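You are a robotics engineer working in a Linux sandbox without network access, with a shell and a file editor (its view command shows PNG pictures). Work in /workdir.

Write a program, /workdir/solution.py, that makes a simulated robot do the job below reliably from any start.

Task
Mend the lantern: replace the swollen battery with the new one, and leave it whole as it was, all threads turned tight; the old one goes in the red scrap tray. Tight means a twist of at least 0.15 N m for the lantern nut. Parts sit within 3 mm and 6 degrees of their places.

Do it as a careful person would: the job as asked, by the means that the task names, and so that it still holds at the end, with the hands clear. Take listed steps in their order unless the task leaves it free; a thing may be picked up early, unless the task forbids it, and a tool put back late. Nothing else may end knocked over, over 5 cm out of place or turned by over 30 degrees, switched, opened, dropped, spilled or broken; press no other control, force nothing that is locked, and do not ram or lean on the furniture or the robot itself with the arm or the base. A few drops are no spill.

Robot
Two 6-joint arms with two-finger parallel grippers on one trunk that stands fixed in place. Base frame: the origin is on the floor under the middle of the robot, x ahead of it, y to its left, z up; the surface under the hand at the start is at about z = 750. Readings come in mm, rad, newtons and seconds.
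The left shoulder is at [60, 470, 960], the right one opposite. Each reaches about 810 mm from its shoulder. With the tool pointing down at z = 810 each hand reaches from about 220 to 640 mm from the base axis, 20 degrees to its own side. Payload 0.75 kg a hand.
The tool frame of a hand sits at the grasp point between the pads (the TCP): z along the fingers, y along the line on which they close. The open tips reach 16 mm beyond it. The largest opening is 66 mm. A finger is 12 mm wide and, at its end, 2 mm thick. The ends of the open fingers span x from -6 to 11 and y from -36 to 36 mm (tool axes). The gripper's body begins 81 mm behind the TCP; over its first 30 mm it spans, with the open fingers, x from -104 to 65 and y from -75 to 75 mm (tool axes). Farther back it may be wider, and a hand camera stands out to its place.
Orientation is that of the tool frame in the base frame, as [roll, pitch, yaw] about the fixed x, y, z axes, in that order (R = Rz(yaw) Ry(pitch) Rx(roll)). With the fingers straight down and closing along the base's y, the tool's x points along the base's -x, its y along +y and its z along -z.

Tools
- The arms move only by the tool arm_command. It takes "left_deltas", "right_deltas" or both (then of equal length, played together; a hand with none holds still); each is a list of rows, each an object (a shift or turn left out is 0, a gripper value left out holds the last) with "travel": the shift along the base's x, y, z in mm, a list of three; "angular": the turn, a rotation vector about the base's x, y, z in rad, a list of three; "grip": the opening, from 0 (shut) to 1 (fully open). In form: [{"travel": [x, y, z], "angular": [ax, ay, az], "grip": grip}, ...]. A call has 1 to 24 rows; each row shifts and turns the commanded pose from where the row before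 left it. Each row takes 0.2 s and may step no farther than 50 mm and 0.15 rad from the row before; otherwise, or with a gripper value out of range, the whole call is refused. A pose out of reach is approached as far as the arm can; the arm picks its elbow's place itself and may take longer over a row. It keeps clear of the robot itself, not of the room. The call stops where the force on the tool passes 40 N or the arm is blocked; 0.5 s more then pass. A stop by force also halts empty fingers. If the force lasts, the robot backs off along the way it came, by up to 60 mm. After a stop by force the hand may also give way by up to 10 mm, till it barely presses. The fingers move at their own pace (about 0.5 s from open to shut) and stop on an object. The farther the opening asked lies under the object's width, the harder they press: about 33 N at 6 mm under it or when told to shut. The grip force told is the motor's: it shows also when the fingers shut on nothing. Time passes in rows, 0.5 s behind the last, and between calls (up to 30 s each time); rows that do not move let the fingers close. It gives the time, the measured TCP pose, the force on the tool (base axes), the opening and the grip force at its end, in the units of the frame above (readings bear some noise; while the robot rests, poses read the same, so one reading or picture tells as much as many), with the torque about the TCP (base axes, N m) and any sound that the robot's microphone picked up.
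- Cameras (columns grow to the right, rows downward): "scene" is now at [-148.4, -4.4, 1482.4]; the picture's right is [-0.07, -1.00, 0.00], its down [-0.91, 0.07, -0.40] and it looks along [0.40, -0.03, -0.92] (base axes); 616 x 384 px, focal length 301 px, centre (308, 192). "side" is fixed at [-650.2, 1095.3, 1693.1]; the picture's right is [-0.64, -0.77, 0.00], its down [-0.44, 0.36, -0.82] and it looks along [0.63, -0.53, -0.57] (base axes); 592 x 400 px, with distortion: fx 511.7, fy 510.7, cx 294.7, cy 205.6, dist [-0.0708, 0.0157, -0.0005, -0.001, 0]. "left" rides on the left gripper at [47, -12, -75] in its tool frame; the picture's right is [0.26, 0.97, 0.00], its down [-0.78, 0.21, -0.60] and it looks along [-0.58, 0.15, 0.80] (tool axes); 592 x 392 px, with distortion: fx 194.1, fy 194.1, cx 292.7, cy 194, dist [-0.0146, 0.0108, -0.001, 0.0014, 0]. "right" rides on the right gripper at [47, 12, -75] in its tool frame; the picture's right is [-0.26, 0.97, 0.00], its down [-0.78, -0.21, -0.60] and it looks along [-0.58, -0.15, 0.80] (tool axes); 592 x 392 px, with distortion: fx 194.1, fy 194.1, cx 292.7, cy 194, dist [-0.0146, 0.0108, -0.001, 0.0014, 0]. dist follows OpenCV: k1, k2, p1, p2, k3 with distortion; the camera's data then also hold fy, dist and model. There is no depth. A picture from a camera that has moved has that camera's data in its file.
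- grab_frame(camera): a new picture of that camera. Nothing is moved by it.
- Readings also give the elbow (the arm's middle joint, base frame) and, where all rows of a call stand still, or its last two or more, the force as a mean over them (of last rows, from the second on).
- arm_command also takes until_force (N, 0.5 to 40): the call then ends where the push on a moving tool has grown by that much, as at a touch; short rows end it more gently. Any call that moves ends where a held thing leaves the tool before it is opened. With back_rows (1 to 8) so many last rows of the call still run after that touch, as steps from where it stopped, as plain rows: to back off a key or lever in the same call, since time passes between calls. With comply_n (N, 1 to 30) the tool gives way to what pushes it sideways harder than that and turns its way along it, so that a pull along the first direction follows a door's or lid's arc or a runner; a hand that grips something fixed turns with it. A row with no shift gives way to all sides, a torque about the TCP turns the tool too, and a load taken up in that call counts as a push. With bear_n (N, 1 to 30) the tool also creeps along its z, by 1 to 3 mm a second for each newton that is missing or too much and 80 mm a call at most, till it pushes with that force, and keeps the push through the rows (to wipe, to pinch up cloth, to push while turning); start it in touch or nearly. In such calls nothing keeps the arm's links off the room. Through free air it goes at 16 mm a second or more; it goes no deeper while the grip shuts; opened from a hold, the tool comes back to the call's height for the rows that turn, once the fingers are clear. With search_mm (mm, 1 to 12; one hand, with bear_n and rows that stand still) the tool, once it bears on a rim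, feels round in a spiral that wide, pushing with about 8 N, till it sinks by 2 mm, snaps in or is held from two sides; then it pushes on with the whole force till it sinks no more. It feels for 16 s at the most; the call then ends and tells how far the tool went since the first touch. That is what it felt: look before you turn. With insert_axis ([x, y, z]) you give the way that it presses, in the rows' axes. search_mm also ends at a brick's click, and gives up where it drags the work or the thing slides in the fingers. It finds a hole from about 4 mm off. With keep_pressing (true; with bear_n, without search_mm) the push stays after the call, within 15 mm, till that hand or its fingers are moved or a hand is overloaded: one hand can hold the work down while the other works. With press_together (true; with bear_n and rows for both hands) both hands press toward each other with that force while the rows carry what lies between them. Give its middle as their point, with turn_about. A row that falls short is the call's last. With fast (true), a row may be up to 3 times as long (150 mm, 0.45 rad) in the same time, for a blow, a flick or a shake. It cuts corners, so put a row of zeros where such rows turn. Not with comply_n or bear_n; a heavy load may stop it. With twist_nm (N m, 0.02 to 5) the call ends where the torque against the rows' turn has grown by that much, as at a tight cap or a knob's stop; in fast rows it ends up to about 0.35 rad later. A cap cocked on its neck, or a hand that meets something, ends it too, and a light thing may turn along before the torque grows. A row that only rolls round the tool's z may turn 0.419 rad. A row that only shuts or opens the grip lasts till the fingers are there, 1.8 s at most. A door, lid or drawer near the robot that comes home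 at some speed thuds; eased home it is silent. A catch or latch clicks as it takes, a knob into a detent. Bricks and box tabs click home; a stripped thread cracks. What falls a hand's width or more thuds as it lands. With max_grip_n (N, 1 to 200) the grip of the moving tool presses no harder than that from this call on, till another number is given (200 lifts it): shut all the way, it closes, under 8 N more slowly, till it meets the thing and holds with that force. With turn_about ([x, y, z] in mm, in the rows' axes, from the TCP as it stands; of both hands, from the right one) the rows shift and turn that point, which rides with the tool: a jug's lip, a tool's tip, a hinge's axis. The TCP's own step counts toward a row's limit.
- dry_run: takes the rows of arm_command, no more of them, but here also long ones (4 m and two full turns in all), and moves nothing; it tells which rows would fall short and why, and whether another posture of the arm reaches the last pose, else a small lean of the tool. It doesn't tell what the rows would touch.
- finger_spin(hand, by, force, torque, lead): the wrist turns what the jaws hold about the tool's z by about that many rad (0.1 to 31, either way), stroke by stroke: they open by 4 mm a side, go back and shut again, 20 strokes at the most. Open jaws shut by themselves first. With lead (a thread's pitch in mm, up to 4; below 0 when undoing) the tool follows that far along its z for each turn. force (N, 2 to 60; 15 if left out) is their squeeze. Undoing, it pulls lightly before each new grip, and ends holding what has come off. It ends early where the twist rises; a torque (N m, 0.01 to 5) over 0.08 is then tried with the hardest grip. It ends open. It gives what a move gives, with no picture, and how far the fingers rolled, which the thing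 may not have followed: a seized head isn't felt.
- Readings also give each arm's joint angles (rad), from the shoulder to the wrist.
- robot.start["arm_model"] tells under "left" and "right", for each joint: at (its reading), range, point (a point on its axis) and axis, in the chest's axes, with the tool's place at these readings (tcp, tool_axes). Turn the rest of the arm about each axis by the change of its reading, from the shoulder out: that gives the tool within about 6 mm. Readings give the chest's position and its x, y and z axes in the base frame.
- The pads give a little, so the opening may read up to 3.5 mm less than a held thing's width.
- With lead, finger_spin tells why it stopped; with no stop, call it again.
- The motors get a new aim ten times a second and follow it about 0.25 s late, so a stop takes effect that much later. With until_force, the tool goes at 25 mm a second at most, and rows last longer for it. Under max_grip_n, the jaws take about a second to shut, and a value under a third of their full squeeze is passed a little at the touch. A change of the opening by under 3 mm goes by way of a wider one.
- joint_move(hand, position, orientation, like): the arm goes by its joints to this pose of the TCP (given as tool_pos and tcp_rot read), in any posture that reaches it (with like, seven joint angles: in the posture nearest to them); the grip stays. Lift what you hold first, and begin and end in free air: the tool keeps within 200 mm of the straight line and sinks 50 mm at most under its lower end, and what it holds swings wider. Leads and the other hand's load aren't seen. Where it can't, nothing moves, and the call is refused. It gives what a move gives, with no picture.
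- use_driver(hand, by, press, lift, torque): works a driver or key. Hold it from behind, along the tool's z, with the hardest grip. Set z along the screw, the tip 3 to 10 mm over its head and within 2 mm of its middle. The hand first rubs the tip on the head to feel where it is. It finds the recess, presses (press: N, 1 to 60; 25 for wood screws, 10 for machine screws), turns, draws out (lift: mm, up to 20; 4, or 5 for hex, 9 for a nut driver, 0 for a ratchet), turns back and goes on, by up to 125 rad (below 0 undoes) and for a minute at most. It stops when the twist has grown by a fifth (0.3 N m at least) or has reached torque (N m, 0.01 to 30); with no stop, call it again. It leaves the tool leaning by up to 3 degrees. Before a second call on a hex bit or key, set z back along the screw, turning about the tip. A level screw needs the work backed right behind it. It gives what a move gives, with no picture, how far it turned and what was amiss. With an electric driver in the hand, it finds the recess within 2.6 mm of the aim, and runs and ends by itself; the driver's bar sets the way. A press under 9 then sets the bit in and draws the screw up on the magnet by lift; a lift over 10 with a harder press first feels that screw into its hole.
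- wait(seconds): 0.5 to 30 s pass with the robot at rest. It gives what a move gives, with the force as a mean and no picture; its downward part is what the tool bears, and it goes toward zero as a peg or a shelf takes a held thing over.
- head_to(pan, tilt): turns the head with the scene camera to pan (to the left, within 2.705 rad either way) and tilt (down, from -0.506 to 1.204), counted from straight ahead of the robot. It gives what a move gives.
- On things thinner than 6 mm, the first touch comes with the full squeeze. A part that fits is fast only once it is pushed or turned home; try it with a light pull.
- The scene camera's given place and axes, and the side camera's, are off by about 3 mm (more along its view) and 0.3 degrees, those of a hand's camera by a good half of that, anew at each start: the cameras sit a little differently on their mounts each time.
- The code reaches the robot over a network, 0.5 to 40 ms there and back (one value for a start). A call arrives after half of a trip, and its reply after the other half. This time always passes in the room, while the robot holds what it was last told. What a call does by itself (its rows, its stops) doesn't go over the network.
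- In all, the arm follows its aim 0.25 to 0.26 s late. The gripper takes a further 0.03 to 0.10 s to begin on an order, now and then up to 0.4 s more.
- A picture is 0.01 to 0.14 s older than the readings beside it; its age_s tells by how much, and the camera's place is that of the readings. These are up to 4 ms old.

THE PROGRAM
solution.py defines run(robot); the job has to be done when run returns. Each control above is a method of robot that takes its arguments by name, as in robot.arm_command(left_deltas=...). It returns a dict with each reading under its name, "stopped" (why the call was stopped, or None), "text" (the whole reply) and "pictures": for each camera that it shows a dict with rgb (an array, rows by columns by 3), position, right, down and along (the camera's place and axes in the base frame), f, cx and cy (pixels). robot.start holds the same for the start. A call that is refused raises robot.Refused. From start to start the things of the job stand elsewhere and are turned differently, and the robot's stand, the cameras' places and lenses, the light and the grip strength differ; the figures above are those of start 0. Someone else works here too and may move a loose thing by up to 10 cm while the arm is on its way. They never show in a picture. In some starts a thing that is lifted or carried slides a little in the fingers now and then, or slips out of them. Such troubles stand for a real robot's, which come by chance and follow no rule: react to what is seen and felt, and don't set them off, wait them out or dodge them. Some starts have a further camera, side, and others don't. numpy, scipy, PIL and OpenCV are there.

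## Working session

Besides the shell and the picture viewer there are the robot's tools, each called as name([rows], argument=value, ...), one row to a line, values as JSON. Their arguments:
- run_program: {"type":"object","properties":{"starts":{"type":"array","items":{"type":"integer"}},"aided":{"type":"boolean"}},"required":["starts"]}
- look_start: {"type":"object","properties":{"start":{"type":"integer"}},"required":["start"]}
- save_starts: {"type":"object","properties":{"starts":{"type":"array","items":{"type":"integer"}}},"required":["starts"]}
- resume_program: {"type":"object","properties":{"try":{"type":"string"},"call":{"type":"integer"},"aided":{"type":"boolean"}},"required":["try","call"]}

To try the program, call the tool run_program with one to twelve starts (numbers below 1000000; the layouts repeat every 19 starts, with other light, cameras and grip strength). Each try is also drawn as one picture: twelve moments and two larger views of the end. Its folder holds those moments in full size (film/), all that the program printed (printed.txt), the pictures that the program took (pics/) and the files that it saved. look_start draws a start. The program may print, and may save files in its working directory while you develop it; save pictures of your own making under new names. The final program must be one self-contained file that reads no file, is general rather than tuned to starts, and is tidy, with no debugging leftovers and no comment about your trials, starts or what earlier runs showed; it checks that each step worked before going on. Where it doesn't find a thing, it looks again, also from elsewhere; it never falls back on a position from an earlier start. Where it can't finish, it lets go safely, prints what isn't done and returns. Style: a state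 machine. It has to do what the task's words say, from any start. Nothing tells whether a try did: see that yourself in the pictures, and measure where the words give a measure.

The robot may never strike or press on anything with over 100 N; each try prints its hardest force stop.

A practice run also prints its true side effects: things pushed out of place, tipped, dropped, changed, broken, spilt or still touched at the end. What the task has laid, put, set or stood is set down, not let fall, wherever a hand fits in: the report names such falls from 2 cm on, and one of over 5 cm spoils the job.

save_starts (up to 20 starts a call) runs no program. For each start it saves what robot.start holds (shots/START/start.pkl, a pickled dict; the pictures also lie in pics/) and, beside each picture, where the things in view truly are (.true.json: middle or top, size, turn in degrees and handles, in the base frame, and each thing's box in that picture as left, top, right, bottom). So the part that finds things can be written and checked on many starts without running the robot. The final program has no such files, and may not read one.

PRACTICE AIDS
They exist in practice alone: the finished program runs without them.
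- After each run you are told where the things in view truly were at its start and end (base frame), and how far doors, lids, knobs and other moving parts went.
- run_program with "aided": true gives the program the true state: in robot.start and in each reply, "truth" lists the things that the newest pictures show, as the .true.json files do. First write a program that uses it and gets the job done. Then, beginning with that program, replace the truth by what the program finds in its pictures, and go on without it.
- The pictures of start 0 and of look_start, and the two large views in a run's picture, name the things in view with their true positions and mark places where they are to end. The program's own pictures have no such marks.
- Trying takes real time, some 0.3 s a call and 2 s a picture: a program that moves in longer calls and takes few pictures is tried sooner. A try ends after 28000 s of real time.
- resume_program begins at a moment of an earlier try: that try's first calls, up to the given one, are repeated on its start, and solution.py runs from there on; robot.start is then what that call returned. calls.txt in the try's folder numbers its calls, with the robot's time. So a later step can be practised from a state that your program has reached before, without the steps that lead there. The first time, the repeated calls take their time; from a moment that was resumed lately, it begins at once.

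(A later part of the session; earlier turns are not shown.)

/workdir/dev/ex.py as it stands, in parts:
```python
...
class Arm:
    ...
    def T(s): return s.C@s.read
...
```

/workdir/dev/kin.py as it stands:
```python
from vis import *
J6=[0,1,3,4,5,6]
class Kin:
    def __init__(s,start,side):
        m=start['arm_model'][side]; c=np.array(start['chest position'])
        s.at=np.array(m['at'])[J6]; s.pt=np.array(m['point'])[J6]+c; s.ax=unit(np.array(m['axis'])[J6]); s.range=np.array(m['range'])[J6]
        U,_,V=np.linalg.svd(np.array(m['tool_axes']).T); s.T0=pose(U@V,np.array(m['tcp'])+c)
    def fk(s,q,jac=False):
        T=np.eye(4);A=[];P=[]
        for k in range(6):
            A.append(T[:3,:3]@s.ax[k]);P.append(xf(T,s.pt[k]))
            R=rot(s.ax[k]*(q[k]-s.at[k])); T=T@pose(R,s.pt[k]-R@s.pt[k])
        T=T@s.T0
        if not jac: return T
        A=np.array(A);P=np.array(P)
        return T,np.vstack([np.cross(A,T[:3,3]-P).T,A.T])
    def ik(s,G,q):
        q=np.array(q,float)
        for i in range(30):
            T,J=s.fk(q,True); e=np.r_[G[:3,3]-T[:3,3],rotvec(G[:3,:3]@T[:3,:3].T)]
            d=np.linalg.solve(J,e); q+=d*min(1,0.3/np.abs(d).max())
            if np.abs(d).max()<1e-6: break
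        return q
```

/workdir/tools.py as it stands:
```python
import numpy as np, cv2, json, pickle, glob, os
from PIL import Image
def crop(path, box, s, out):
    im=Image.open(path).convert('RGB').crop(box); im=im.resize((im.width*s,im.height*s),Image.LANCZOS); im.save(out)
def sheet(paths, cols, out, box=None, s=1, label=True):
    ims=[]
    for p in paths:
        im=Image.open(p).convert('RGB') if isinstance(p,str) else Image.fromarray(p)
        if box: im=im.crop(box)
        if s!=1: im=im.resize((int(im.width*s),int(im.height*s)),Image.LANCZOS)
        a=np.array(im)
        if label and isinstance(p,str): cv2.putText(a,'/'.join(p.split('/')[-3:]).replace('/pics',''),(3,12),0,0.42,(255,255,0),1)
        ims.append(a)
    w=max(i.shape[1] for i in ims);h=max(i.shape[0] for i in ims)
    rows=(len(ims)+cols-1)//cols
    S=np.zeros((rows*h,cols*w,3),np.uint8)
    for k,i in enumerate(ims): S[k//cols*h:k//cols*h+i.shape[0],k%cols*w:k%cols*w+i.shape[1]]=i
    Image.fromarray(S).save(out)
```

```bash
cd /workdir; grep -v "^  go\|^{" runs/006_start0/printed.txt | sed 's/\[100.0, 60.0, 149.0\]//; s/\[28.0, 28.0, 16.0\]//; s/\[58.0, 58.0, 68.0\]//;s/\[100.0, 58.0, 78.0\]//; s/\.0\b//g; s/lantern //' | awk '/^    /{printf "%s |",$0;next}{printf "\n%s",$0}' | tr -s ' ' | cut -c1-290; echo;  grep -v "^  go\|^{" runs/006_start15/printed.txt | head -16 | cut -c1-150
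```

```text
shut t 18.5 p [275.74 182.33 917.79] rot [ 0.18 0.06 -90.06] F [0.7, -1.4, 7.8] M [-0.07, 0.09, -0.03] gap 26.8 33.1 
break t 19.2 p [276.04 182.32 917.6 ] rot [ 0.14 -0.19 -84.85] F [0.7, -2.4, 13.7] M [0.31, 0.42, -0.09] gap 26.8 33 
[]
break t 19.9 p [276.24 182.22 917.5 ] rot [ 0.13 -0.23 -79.29] F [3.2, -3.4, 16.3] M [0.34, 0.39, -0.11] gap 26.8 33.2 
[]
break t 20.6 p [276.25 182.32 917.5 ] rot [ 0.15 -0.24 -73.39] F [2.4, -3.9, 13.6] M [0.29, 0.25, -0.09] gap 26.8 32.6 
[]
break t 21.3 p [276.34 182.31 917.6 ] rot [ 0.11 -0.22 -67.55] F [1.9, -2.5, 12.7] M [0.34, 0.15, -0.04] gap 26.8 33.7 
[]
rolled t 23.2 p [276.44 182.2 917.7 ] rot [-0.23 -0.13 89.23] F [1.5, -1.6, 14.9] M [0.33, 0.19, -0.04] gap 26.8 33.3 base [274, 182, 830] -93 0 | nut [275, 182, 906] 85 0 | globe [275, 182, 864] -93 0 |
shut t 28.8 p [275.02 181.45 919.02] rot [ -0.15 0.22 -90.27] F [1.2, -1.8, 0.2] M [0.16, 0.02, -0.02] gap 26.8 33.3 
rolled t 30.9 p [275.63 181.72 919.44] rot [ 0.24 0.24 88.96] F [0.7, -0.5, 3.8] M [0.43, 0.21, -0.05] gap 26.8 33.4 base [274, 182, 830] -93 0 | nut [275, 182, 907] -95 0 | globe [275, 182, 864] -93 0 |
shut t 35.7 p [274.97 182.28 918.14] rot [ 0.21 0.04 -90.44] F [6, -8, 5.3] M [0.26, 0.35, 0.06] gap 26.8 32.5 
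rolled t 37.8 p [274.93 181.36 918.62] rot [-0.27 -0.11 88.16] F [5.7, -6.5, 7.6] M [0.39, 0.35, -0.05] gap 26.8 33.1 base [273, 182, 830] -92 0 | nut [274, 182, 907] 84 0 | globe [275, 182, 864] -92 0 |
shut t 44.8 p [274.96 182.26 918.84] rot [ -0.19 -0.02 -89.87] F [3.9, -5.7, 0] M [0.04, -0.05, -0.04] gap 26.8 32.8 
rolled t 46.9 p [275.07 182.65 919.05] rot [ 0.1 0.11 89.08] F [4.7, -4.6, 0.2] M [0.35, 0.15, -0.04] gap 26.8 33.2 base [274, 182, 830] -43 0 | nut [274, 183, 908] -97 0 | globe [275, 183, 864] -43 0 |
shut t 54.2 p [274.93 183.22 919.82] rot [ -0.14 -0.03 -90.05] F [3.9, -6.7, 0.5] M [-0.14, -0.12, 0.04] gap 26.8 33.3 
rolled t 56.3 p [274.84 183.51 920.23] rot [ 0.19 0.32 89.12] F [6.6, -6, -0.3] M [0.28, 0.08, -0.09] gap 26.4 33.3 base [274, 184, 830] -41 0 | nut [274, 185, 908] 82 0 | globe [275, 185, 864] -40 0 |
shut t 61.7 p [275.11 182.61 919.91] rot [ 0.17 -0.16 -90.1 ] F [0.3, -0.3, -3.2] M [-0.25, -0.3, 0.02] gap 26.6 32.8 
rolled t 63.8 p [274.99 182.39 920.6 ] rot [-0.13 -0.17 89.13] F [2.1, -1.7, -0.3] M [0, 0.01, 0] gap 26.4 33.6 base [274, 181, 831] -42 0 | nut [275, 182, 909] -99 0 | globe [275, 182, 864] -41 0 |
shut t 71.4 p [275.23 183.11 919.73] rot [ 0.13 0.15 -89.87] F [2.6, -1.9, 7.9] M [0.1, 0.13, -0.04] gap 26.2 32.6 
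rolled t 73.5 p [274.72 180.59 920.85] rot [-0.26 0.15 88.95] F [5.2, -7.7, 9.3] M [0.21, 0.04, -0.01] gap 26.2 32.5 base [274, 182, 831] -41 1 | nut [274, 183, 910] 80 1 | globe [274, 184, 865] -40 1 |
shut t 80.4 p [275.73 181.5 922. ] rot [ 0.18 -0.13 -89.81] F [-4.4, 6.8, -0.4] M [-0.18, -0.08, 0] gap 26.4 33.1 
rolled t 82.5 p [275.71 181.19 922.29] rot [-0.01 -0.27 89.2 ] F [-3.2, 4.9, 0.5] M [0.14, 0.17, -0.05] gap 26.2 32.8 base [275, 181, 830] -41 0 | nut [275, 182, 910] -102 0 | globe [276, 181, 864] -40 0 |
shut t 88.7 p [275.72 181.29 922.29] rot [ 0.41 -0.44 -90.1 ] F [1.4, -1.1, 0.6] M [0.06, 0.14, 0] gap 26.2 33.3 
rolled t 90.9 p [276.1 181.06 922.79] rot [-0.52 -0.49 89.59] F [2.2, -1.5, -0.2] M [0.06, 0.02, 0.03] gap 26.2 33.1 base [276, 180, 831] -17 0 | nut [276, 182, 910] 78 0 | globe [277, 181, 864] -15 0 |
shut t 95.6 p [275.94 181.41 921.3 ] rot [ 0.05 0.11 -90.21] F [-5.4, 4.8, 0.9] M [-0.23, -0.03, -0.02] gap 26 33.2 
rolled t 97.7 p [276.93 181.36 921.51] rot [ 0.06 0.05 88.45] F [-0.5, 1.3, 2.7] M [0.12, 0.01, -0.01] gap 26 33.1 base [276, 181, 830] -16 0 | nut [276, 182, 911] -104 0 | globe [276, 181, 864] -15 0 |
pull t 98.5 p [275.6 183.69 922.35] rot [ 0.8 -0.09 89.32] F [3.6, -4.9, -9.5] M [-0.21, -0.22, -0.04] gap 26 33 base [274, 183, 831] -16 0 | nut [275, 184, 911] -103 0 | globe [274, 184, 865] -14 0 |
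shut t 105 p [276.75 180.08 922.2 ] rot [ 0.12 -0.03 -89.99] F [2.2, -3.5, 4.7] M [0.18, 0.32, -0.06] gap 26.2 32.9 
rolled t 107.1 p [278.51 181.61 922.25] rot [-0.12 -0.66 89.19] F [2.4, 0.2, 4.1] M [0.28, 0.15, -0.09] gap 26.2 32.9 base [276, 178, 830] -17 0 | nut [276, 179, 911] 74 0 | globe [275, 179, 864] -16 0 |
pull t 107.9 p [276.46 182.97 922.87] rot [ 0.63 -0.71 90.51] F [1.5, -1.4, -11.6] M [-0.26, -0.35, 0] gap 26.2 32.8 base [273, 180, 831] -16 0 | nut [274, 180, 912] 75 0 | globe [273, 181, 865] -15 0 |
shut t 116.2 p [276.7 181.19 921.73] rot [ 0.4 0.05 -89.87] F [-4.6, 5.3, 0.5] M [-0.27, -0.25, 0] gap 26 32.8 
rolled t 118.4 p [278.51 181.53 921.25] rot [-0.2 -0.29 89.42] F [3.1, -3.2, 7.1] M [0.36, 0.43, -0.07] gap 26 32.7 base [276, 178, 831] -17 1 | nut [276, 180, 912] -106 1 | globe [275, 179, 864] -17 1 |
pull t 119.1 p [276.78 183.28 922.18] rot [ 0.51 -0.39 89.99] F [1.5, -1.8, -9.7] M [-0.24, -0.24, -0.02] gap 26 33.1 base [274, 181, 831] -17 0 | nut [274, 181, 913] -106 0 | globe [273, 181, 865] -17 0 |
shut t 127.4 p [276.48 179.17 926.88] rot [ -0.01 -0.35 -90.1 ] F [0.7, 0.2, -2.8] M [-0.11, -0.17, -0.03] gap 26 32.9 
rolled t 129.5 p [276.96 178.75 927.17] rot [-0.59 0.12 89.01] F [4.3, -4.9, -0.8] M [0.39, 0.17, -0.03] gap 26 33.2 base [277, 176, 832] 96 1 | nut [274, 177, 913] 73 1 | globe [276, 175, 865] 96 1 |
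pull t 130.2 p [276.29 179.37 927.29] rot [-0.25 0.11 89.59] F [2.9, -4, -5.6] M [-0.16, -0.23, -0.04] gap 26 33 base [276, 177, 832] 96 1 | nut [274, 177, 913] 74 1 | globe [275, 176, 865] 96 1 |
shut t 140.9 p [277.82 176.36 924.34] rot [ -0.03 0.19 -89.86] F [-2.2, 3.2, 1.9] M [-0.15, -0.04, 0.01] gap 26 33.1 
rolled t 143 p [278.92 176.43 924.25] rot [ 0.09 0.17 89.14] F [1.2, -2.2, 9.2] M [0.22, 0.03, -0.05] gap 26 33.4 base [278, 176, 830] 96 0 | nut [277, 176, 912] -107 1 | globe [277, 176, 864] 96 0 |
pull t 143.8 p [277.9 177.17 927.86] rot [ 0.1 0.21 90.06] F [1, -1.8, -6.6] M [-0.21, -0.25, -0.05] gap 26 32.8 base [278, 176, 830] 96 0 | nut [276, 177, 916] -106 1 | globe [277, 176, 864] 96 0 | base [278, 176, 830] 96 0 | nut [363, 342, 768] 163 1 | globe [277, 176, 864] 96 0 | deck [
down t 155.4 p [376.61 343.21 778.23] rot [-0.16 -0.47 0.35] F [-0.3, 0.7, 7.4] M [0.15, -0.1, 0.02] gap 26 33.2 stopped in row 1 (left hand): the force on the tool passed its limit at 54 N (the readings are from after the stop); the commanded pose is now the measured one base [278, 176, 8
globe t 173.8 p [278.33 174.96 896.46] rot [-0.61 0.02 -0.12] F [0.9, -2.6, -0.4] M [0, -0.06, -0.01] gap 55.8 32.6 
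up t 175.2 p [276.97 175.78 914.76] rot [ 0.19 0.01 -0.12] F [1.7, -1, -5.8] M [-0.06, -0.17, -0.03] gap 55.8 32.8 base [278, 176, 830] 96 0 | nut [365, 341, 764] 164 0 | globe [277, 176, 884] 96 1 | deck [277, 176, 845] 96 0 |
up t 175.9 p [276.38 174.73 934.83] rot [-0.09 -0.1 -0.18] F [-0.1, -1, -6.2] M [-0.17, -0.18, 0.01] gap 55.8 32.7 base [278, 176, 830] 96 0 | nut [365, 341, 764] 164 0 | globe [277, 176, 904] 96 1 | deck [277, 176, 845] 96 0 |
up t 176.7 p [277.46 175.58 955.78] rot [ 0.02 0.13 -0.01] F [0.6, -1.4, -6.4] M [-0.12, -0.2, -0.01] gap 55.8 32.7 base [278, 176, 830] 96 0 | nut [365, 341, 764] 164 0 | globe [278, 178, 925] 96 1 | deck [277, 176, 845] 96 0 |
up t 177.6 p [277.68 176.68 984.83] rot [0.02 0.07 0.11] F [0.9, -2.2, -6.4] M [-0.2, -0.15, 0.05] gap 55.8 32.7 base [278, 176, 830] 96 0 | nut [365, 341, 764] 164 0 | globe [280, 179, 954] 97 1 | deck [277, 176, 845] 96 0 | base [278, 176, 830] 96 0 | nut [365, 341, 764] 164 0 | globe [3
down t 182 p [363.5 73.91 821.04] rot [0.19 0.18 0.11] F [0, -1.2, 8.9] M [0.18, 0.19, 0.03] gap 55.2 30.7 base [278, 176, 830] 96 0 | nut [365, 341, 764] 164 0 | globe [364, 75, 790] 97 0 | deck [277, 176, 845] 96 0 |
deck t 199.8 p [276.3 176.1 876.77] rot [ -0.33 0.16 -173.55] F [-2, 3.5, 3.5] M [-0.22, -0.19, 0.06] gap 21 33.3 
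up t 200.7 p [276.89 176.66 898.51] rot [ 0.25 0.39 -174.14] F [-0.3, -1, -7.8] M [-0.26, -0.1, 0.04] gap 21 33.2 base [278, 178, 830] 96 0 | nut [365, 341, 764] 164 0 | globe [364, 67, 790] 97 0 | deck [278, 177, 867] 95 1 |
up t 201.7 p [276.96 174.89 925.68] rot [ -0.15 -0.24 -174.07] F [0.5, -1.2, -7.5] M [-0.13, -0.18, -0.02] gap 21 33.4 base [277, 178, 830] 96 0 | nut [365, 341, 764] 164 0 | globe [364, 67, 790] 97 0 | deck [279, 176, 894] 96 0 |
up t 202.4 p [277.22 175.62 949.22] rot [ 0.14 -0.59 -173.79] F [1.5, -1.2, -6.4] M [-0.25, -0.06, 0.02] gap 21 33.3 base [277, 178, 830] 96 0 | nut [365, 341, 764] 164 0 | globe [364, 67, 790] 97 0 | deck [280, 178, 918] 96 1 |
up t 203.3 p [278.33 176.13 989.68] rot [ 0.16 0.64 -173.96] F [0.7, -1.5, -6.6] M [-0.22, -0.09, -0.02] gap 21 32.8 base [277, 178, 830] 96 0 | nut [365, 341, 764] 164 0 | globe [364, 67, 790] 97 0 | deck [282, 180, 958] 96 1 | base [277, 178, 830] 96 0 | nut [365, 341, 764] 164 0 | globe
down t 217.4 p [374.66 253.06 829.14] rot [-0.09 -0.55 0.44] F [-7.7, 1.7, 32.5] M [0.19, 0.51, 0] gap 21.2 32.8 base [278, 178, 830] 96 0 | nut [365, 341, 764] 164 0 | globe [364, 67, 790] 97 0 | deck [362, 255, 795] -90 0 | swollen battery [280, 151, 793] 96 0 [22, 34, 64] | swollen batt

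shut t 22.2 p [358.35 117.15 917.18] rot [  0.     0.43 -89.53] F [-6.6, 10.5, 0.2] M [-0.41, -0.1, -0.02] gap 26.2 32.9  
break t 22.9 p [358.54 117.16 917.08] rot [ -0.     0.52 -84.56] F [-0.8, 3.0, 8.1] M [0.3, 0.31, -0.11] gap 26.2 32.7  
[]
break t 23.7 p [359.16 117.   917.07] rot [  0.03   0.31 -78.66] F [2.1, -0.2, 14.7] M [0.39, 0.39, -0.04] gap 26.2 32.4  
[]
break t 24.4 p [359.45 117.03 917.06] rot [  0.05   0.24 -72.93] F [-3.9, 5.1, 7.2] M [-0.04, 0.21, -0.06] gap 26.2 32.9  
[]
break t 25.1 p [359.83 117.25 916.84] rot [  0.18   0.07 -67.02] F [2.1, 0.6, 14.8] M [0.33, 0.5, 0.04] gap 26.2 33.1  
[]
rolled t 27.1 p [360.25 118.86 918.46] rot [ 0.5  -1.23 89.44] F [-7.1, 11.3, 9.3] M [-0.1, -0.16, -0.1] gap 26.2 33.3  
     lantern base [357.0, 114.0, 832.0] -75.0 2 [100.0, 60.0, 149.0]
     lantern nut [359.0, 112.0, 908.0] 104.0 2 [28.0, 28.0, 16.0]
     lantern globe [359.0, 114.0, 866.0] -75.0 2 [58.0, 58.0, 68.0]
shut t 34.4 p [397.61 123.67 923.14] rot [  0.96  -0.1  -88.66] F [6.6, -3.9, 4.4] M [0.08, 0.16, 0.02] gap 0.0 23.9  
rolled t 36.6 p [392.46 119.46 927.73] rot [ 2.18 -0.36 90.16] F [-11.5, 8.9, -0.6] M [-0.18, -0.22, -0.05] gap 0.0 24.0  
     lantern base [420.0, 119.0, 834.0] -137.0 5 [100.0, 60.0, 149.0]
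```

```bash
cd /workdir; python3 -c "
from tools import *
start,log=pickle.load(open('runs/006_start0/log.pkl','rb'))
print([(i,l[0]) for i,l in enumerate(log)][26:])
P=[l[3]['pictures']['left']['rgb'] for l in log]
sheet(P[-6:],3,'v/a.png',box=(170,0,430,220),s=2.4)
"; grep -v "^{" runs/006_start15/printed.txt | sed -n '18,24p' | cut -c1-200;  grep -n -B6 "^down" runs/006_start0/printed.txt | grep -v lantern | cut -c1-200
```

```text
[(26, 'pull'), (27, 'nut up'), (28, 'over'), (29, 'put'), (30, 'left'), (31, 'look'), (32, 'look'), (33, 'at globe'), (34, 'globe up'), (35, 'globe up'), (36, 'globe up'), (37, 'globe up'), (38, 'over'), (39, 'put'), (40, 'left'), (41, 'look'), (42, 'look'), (43, 'look'), (44, 'look'), (45, 'at deck'), (46, 'deck up'), (47, 'deck up'), (48, 'deck up'), (49, 'deck up'), (50, 'over'), (51, 'put'), (52, 'left'), (53, 'look'), (54, 'look'), (55, 'look'), (56, 'look'), (57, 'look'), (58, 'look')]
  go 4 [-3.27 -7.   -2.88] 0.0215 stopped in row 1 (left hand): the force on the tool passed its limit at 40 N (the readings are from after the stop); the commanded pose is now the measured one
shut t 34.4 p [397.61 123.67 923.14] rot [  0.96  -0.1  -88.66] F [6.6, -3.9, 4.4] M [0.08, 0.16, 0.02] gap 0.0 23.9  
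rolled t 36.6 p [392.46 119.46 927.73] rot [ 2.18 -0.36 90.16] F [-11.5, 8.9, -0.6] M [-0.18, -0.22, -0.05] gap 0.0 24.0  
     lantern base [420.0, 119.0, 834.0] -137.0 5 [100.0, 60.0, 149.0]
     lantern nut [423.0, 113.0, 910.0] 67.0 5 [28.0, 28.0, 16.0]
     lantern globe [423.0, 115.0, 868.0] -178.0 5 [58.0, 58.0, 68.0]
  go 6 [-0.34  0.16 -0.77] 0.0064 
122-  go 3 [ 0.77 -0.21  0.19] 0.0034 
127-  go 5 [-2.61  0.79 -2.23] 0.0106 stopped in row 1 (left hand): the force on the tool passed its limit at 54 N (the readings are from after the stop); the commanded pose is now the measured one
128:down t 155.4 p [376.61 343.21 778.23] rot [-0.16 -0.47  0.35] F [-0.3, 0.7, 7.4] M [0.15, -0.1, 0.02] gap 26.0 33.2 stopped in row 1 (left hand): the force on the tool passed its limit at 54 N (th
--
162-  go 1 [-0.09  1.39 -1.53] 0.0041 
167-  go 1 [ 0.5   0.09 -0.04] 0.0049 
168:down t 182.0 p [363.5   73.91 821.04] rot [0.19 0.18 0.11] F [0.0, -1.2, 8.9] M [0.18, 0.19, 0.03] gap 55.2 30.7  
--
204-  go 2 [ 0.93 -0.43  1.65] 0.0052 
209-  go 8 [-0.66  0.94 -1.14] 0.0125 
210:down t 217.4 p [374.66 253.06 829.14] rot [-0.09 -0.55  0.44] F [-7.7, 1.7, 32.5] M [0.19, 0.51, 0.0] gap 21.2 32.8  
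```

View /workdir/v/a.png

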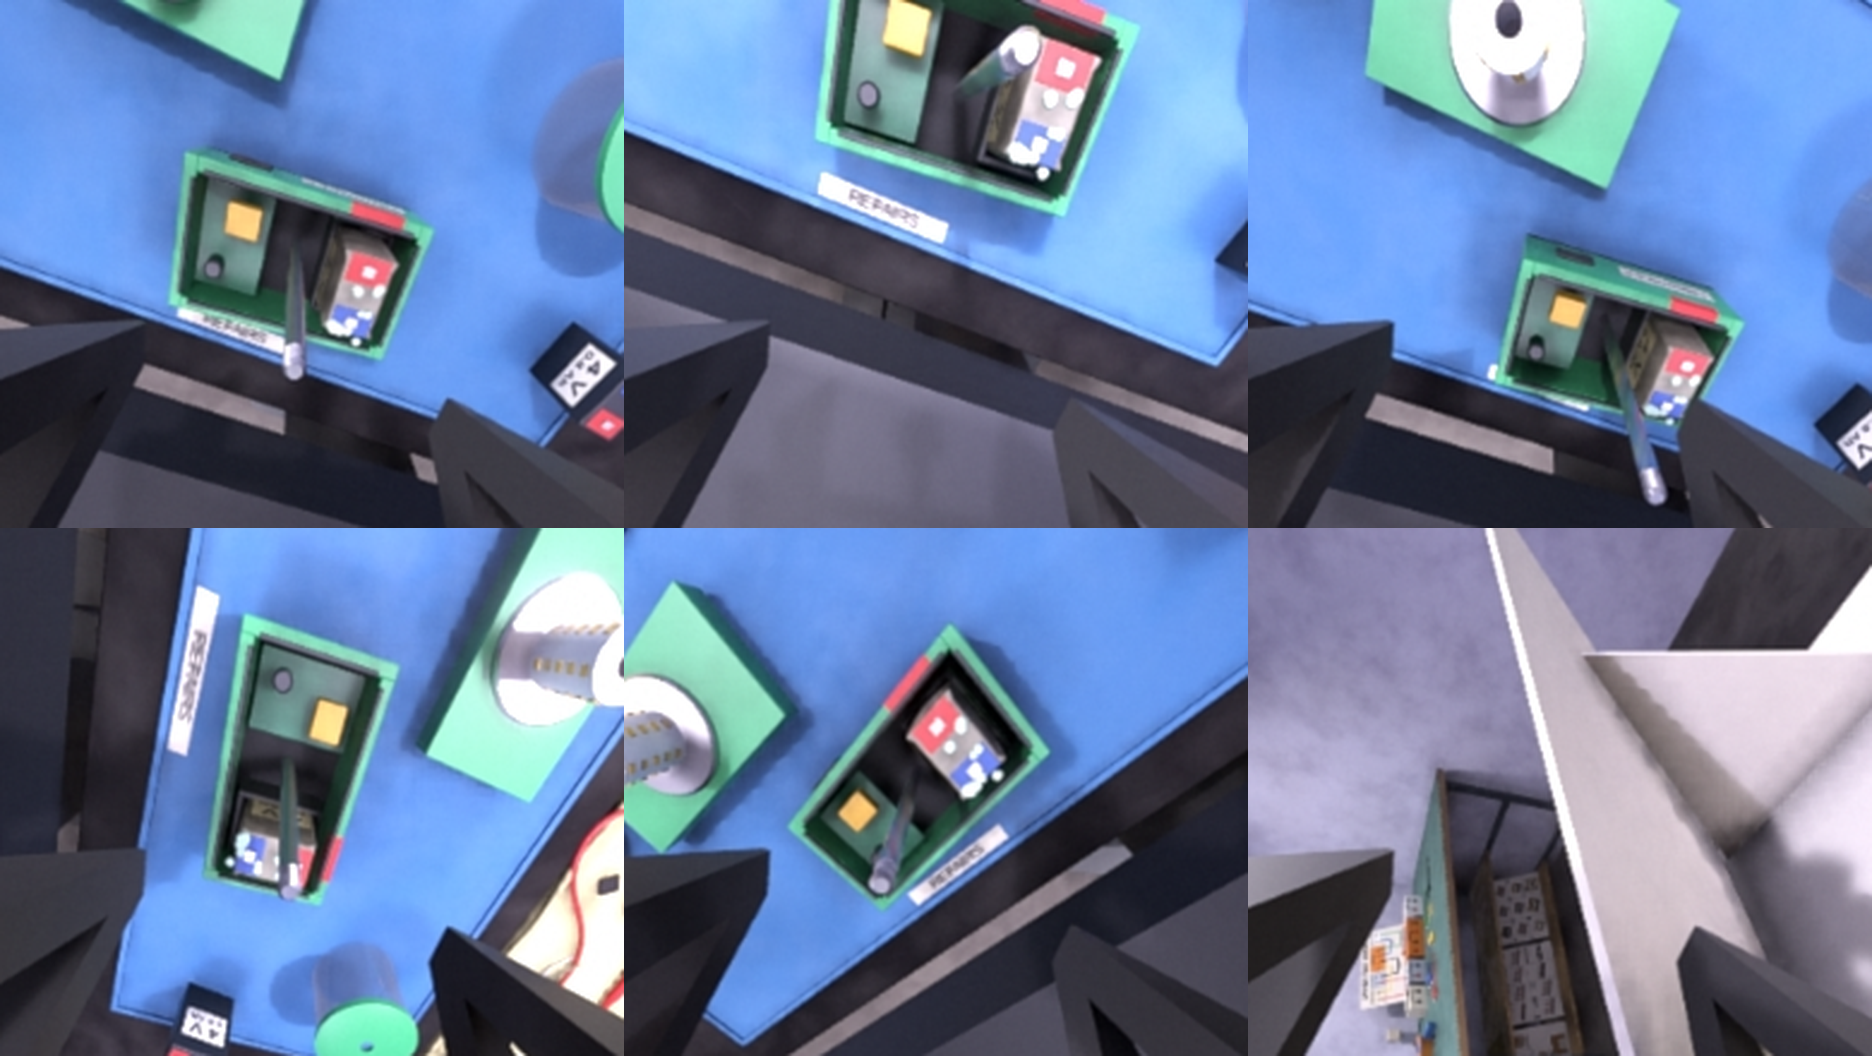

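```bash
cd /workdir; python3 -c "
from tools import *
start,log=pickle.load(open('runs/006_start0/log.pkl','rb'))
P=[l[3]['pictures']['left']['rgb'] for l in log]
sheet([P[i] for i in (26,27,30,31,33,37,40,43,45,47,49,52)],4,'v/a.png',box=(150,0,440,260),s=1.65)
"
```

```text
(no output)
```

View /workdir/v/a.png

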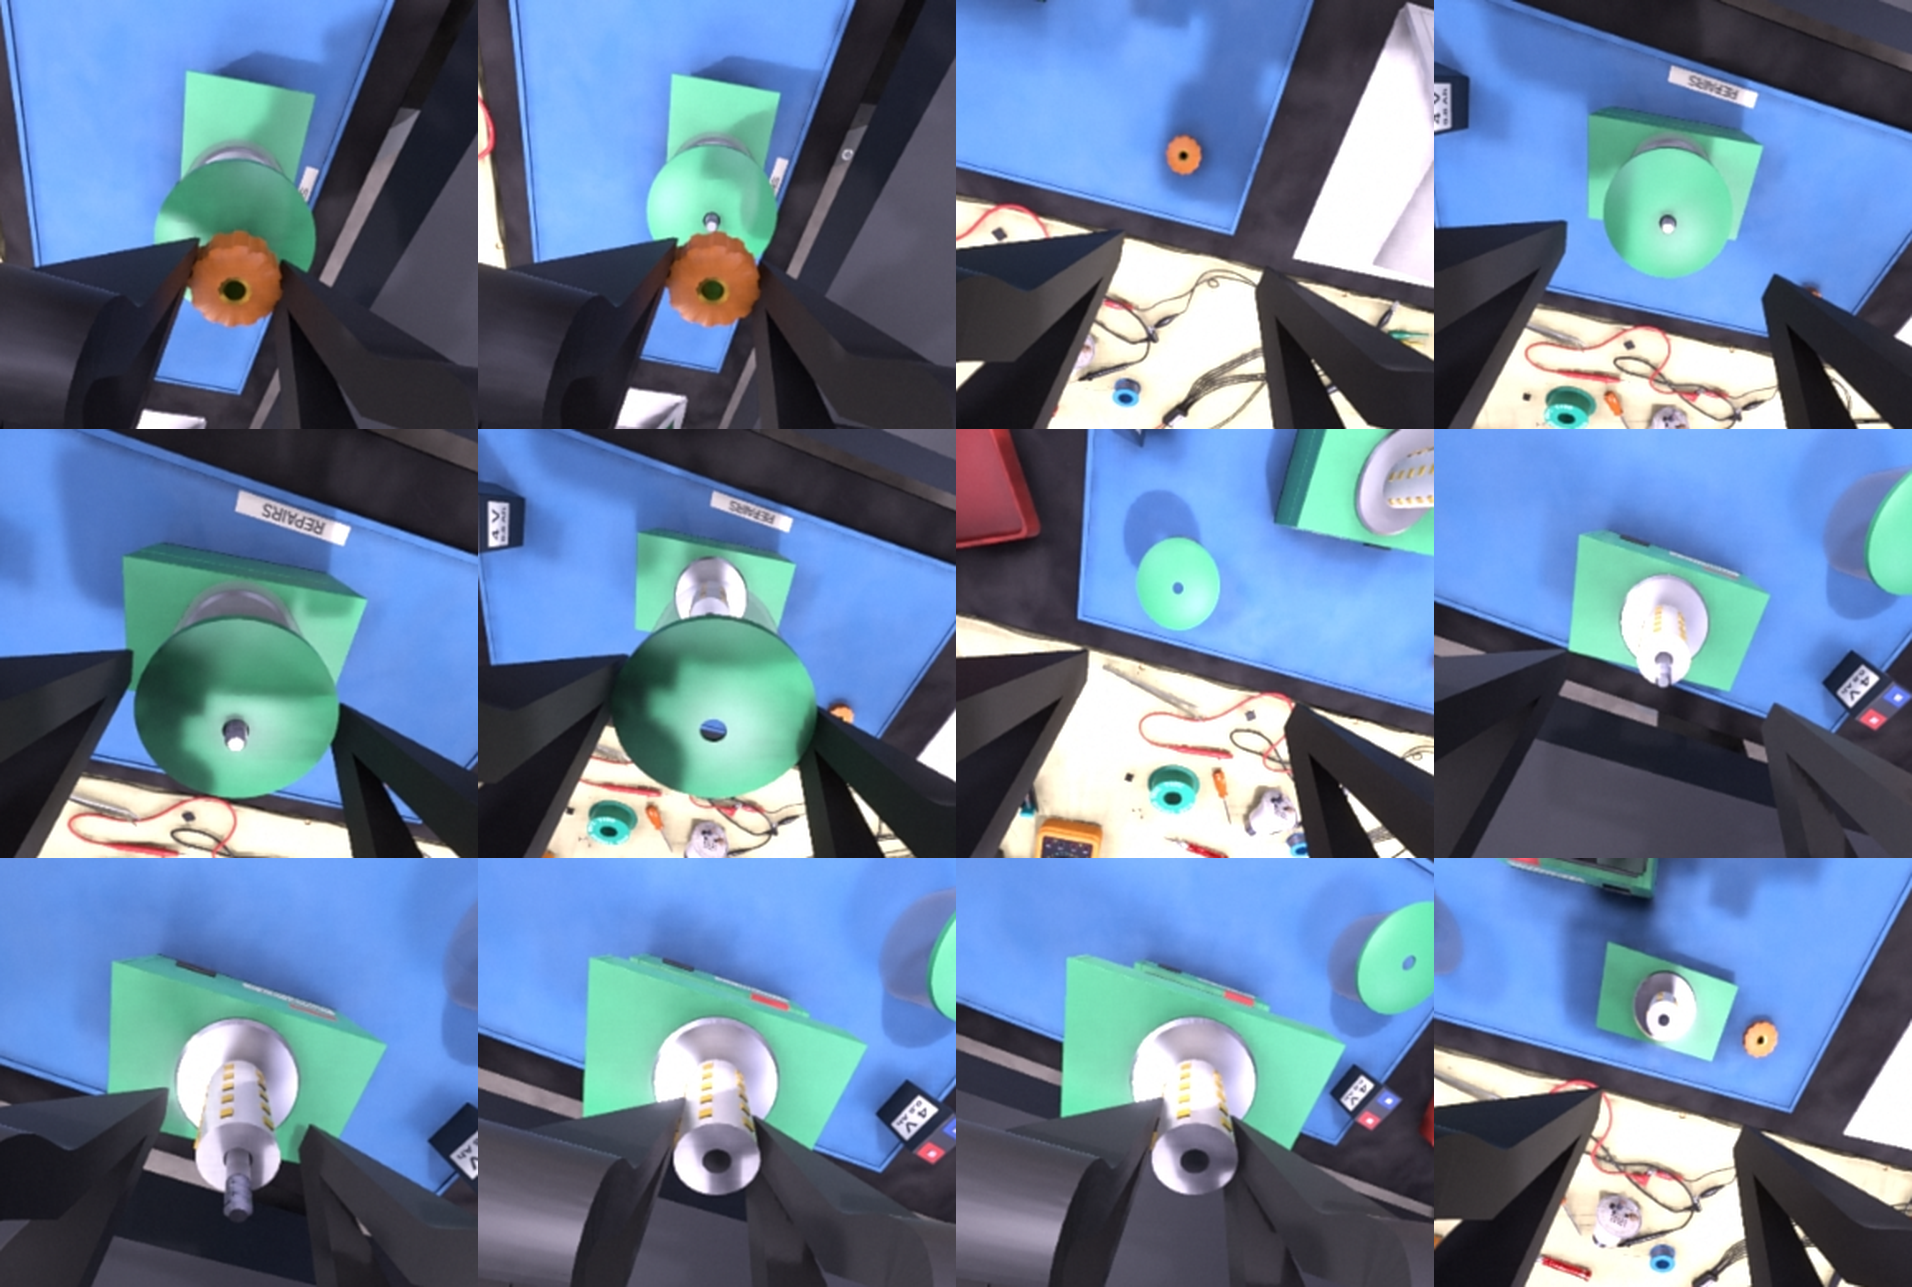

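```bash
cd /workdir; cat > dev/j3.py <<'E'
import sys; sys.path.insert(0,'/workdir/dev')
from ex import *
for s in (1,4):
    L=pickle.load(open(f'runs/004_start{s}/log.pkl','rb')); K=Kin(pickle.load(open(f'shots/{s}/start.pkl','rb')),'left')
    L=L[1:111]
    e=np.array([l[1]-l[2] for l in L]); W=np.array([np.r_[l[5],l[6]] for l in L]); T,J=K.fk(L[50][2],True); J[:3]/=1000
    A=np.c_[e,np.ones(len(e))]; X=np.linalg.lstsq(A,W,rcond=None)[0]
    print('res',(W-A@X).std(0),W.std(0)); print((J.T@X[:6].T).round(0))
    tau=W@J
    for k in range(14,46,2): print((e[k]-e.mean(0))*1000,tau[k],W[k,:3])
    break
E
python3 dev/j3.py
```

```text
res [1.28 1.25 1.13 0.09 0.09 0.02] [2.57 2.32 3.06 0.14 0.19 0.03]
[[ -41.    2.  -13.  -17.   -5.    5.]
 [   1.  -44. -107.    9.  -54.   16.]
 [ -14.   29. -210.   23. -156.   63.]
 [ -30.    0.   -6.  -25.   -2.   -1.]
 [  -7.   47. -103.    3. -103.   27.]
 [  -2.   -0.   -0.   -5.    0.   -2.]]
[ -1.99 -14.81  -5.33  -3.94  -1.22  -4.11] [ 0.39  1.55  0.29  0.31 -0.42  0.03] [ 1.6 -3.2 -3. ]
[  0.41 -14.37   0.56   1.03  -1.47  -0.09] [-0.04  1.18  0.53 -0.01 -0.44 -0.02] [ 0.9 -0.7 -3.5]
[ 4.85 -7.74  7.1   0.18  1.54  4.45] [ 0.08 -0.22 -1.6  -0.08 -1.23 -0.04] [ 3.3 -3.5  0.4]
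[ 2.94 -1.17  8.31  3.03  4.24  2.66] [-0.5  -0.91 -2.68 -0.39 -1.65 -0.05] [ 5.8 -3.8  2.3]
[4.61 6.33 8.24 1.21 4.51 5.08] [-0.21 -0.73 -1.31 -0.22 -0.64 -0.01] [ 2.2 -1.4  1.8]
[ 2.84 11.72  7.47  3.27  4.11  3.33] [-0.48 -0.81 -0.77 -0.24 -0.31 -0.03] [1.2 0.7 1.5]
[ 1.4  15.97  7.51 -1.24  1.9   1.68] [-0.29 -0.93 -0.51 -0.13 -0.05 -0.  ] [-0.1  1.2  1.7]
[ 3.94 16.3  10.19  0.9   1.24  4.33] [-0.16 -1.3  -1.39 -0.16 -0.47 -0.03] [ 1.2 -0.5  2.9]
[ 5.94 18.99  5.37  0.88  5.    4.83] [-0.13 -1.35 -1.34 -0.19 -0.28 -0.03] [ 1.  -0.4  3.4]
[ 2.95 17.77  7.03  3.55  4.87  2.12] [-0.25 -0.64 -0.46 -0.2  -0.21  0.01] [0.2 0.7 0.9]
[ 2.44 18.26  5.61  4.5   6.14  3.51] [-0.62 -1.31 -0.99 -0.38 -0.21 -0.02] [1.  1.4 2.7]
[ 1.9  16.68  7.28  4.66  4.21  4.98] [-0.19 -1.22 -0.87 -0.19 -0.16 -0.02] [0.1 0.7 2.5]
[ 3.12 17.42  8.71  0.61  1.3  -0.22] [ 0.12 -1.07 -0.86 -0.08 -0.25 -0.09] [-0.1  0.   2.1]
[ 3.77 21.49  2.7   2.4   5.17  2.6 ] [-0.36 -1.26 -1.44 -0.26 -0.32 -0.02] [ 1.9 -0.5  3.5]
[ 0.1  14.47  2.45  0.96  0.58 -2.42] [-0.39 -0.81  0.17 -0.16  0.46 -0.  ] [-1.3  2.8  1.5]
[-3.5   8.06 -4.29 -1.29 -3.73 -6.57] [-0.01  0.28  1.27  0.11  1.    0.05] [-2.5  2.4 -0.3]
```

```bash
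cd /workdir; python3 -c "
from tools import *
start,log=pickle.load(open('runs/003_start0/log.pkl','rb'))
print([(i,l[0],l[1],l[2][l[1]+'_finger_gap']) for i,l in enumerate(log) if l[0]=='grip'])
g=lambda a:(255*(a/255.)**0.55).astype(np.uint8)
P=[g(l[3]['pictures'][l[1]]['rgb']) for l in log]
sheet([P[i] for i in (0,42,43,46)],2,'v/a.png',box=(130,100,450,330),s=3)
"
```

```text
[(38, 'grip', 'left', 53.0), (39, 'grip', 'left', 40.0), (40, 'grip', 'left', 26.0), (41, 'grip', 'left', 13.0), (42, 'grip', 'left', 0.0), (43, 'grip', 'right', 66.0), (44, 'grip', 'right', 53.0), (45, 'grip', 'right', 40.0), (46, 'grip', 'right', 26.0), (47, 'grip', 'right', 13.0), (48, 'grip', 'right', 0.0)]
```

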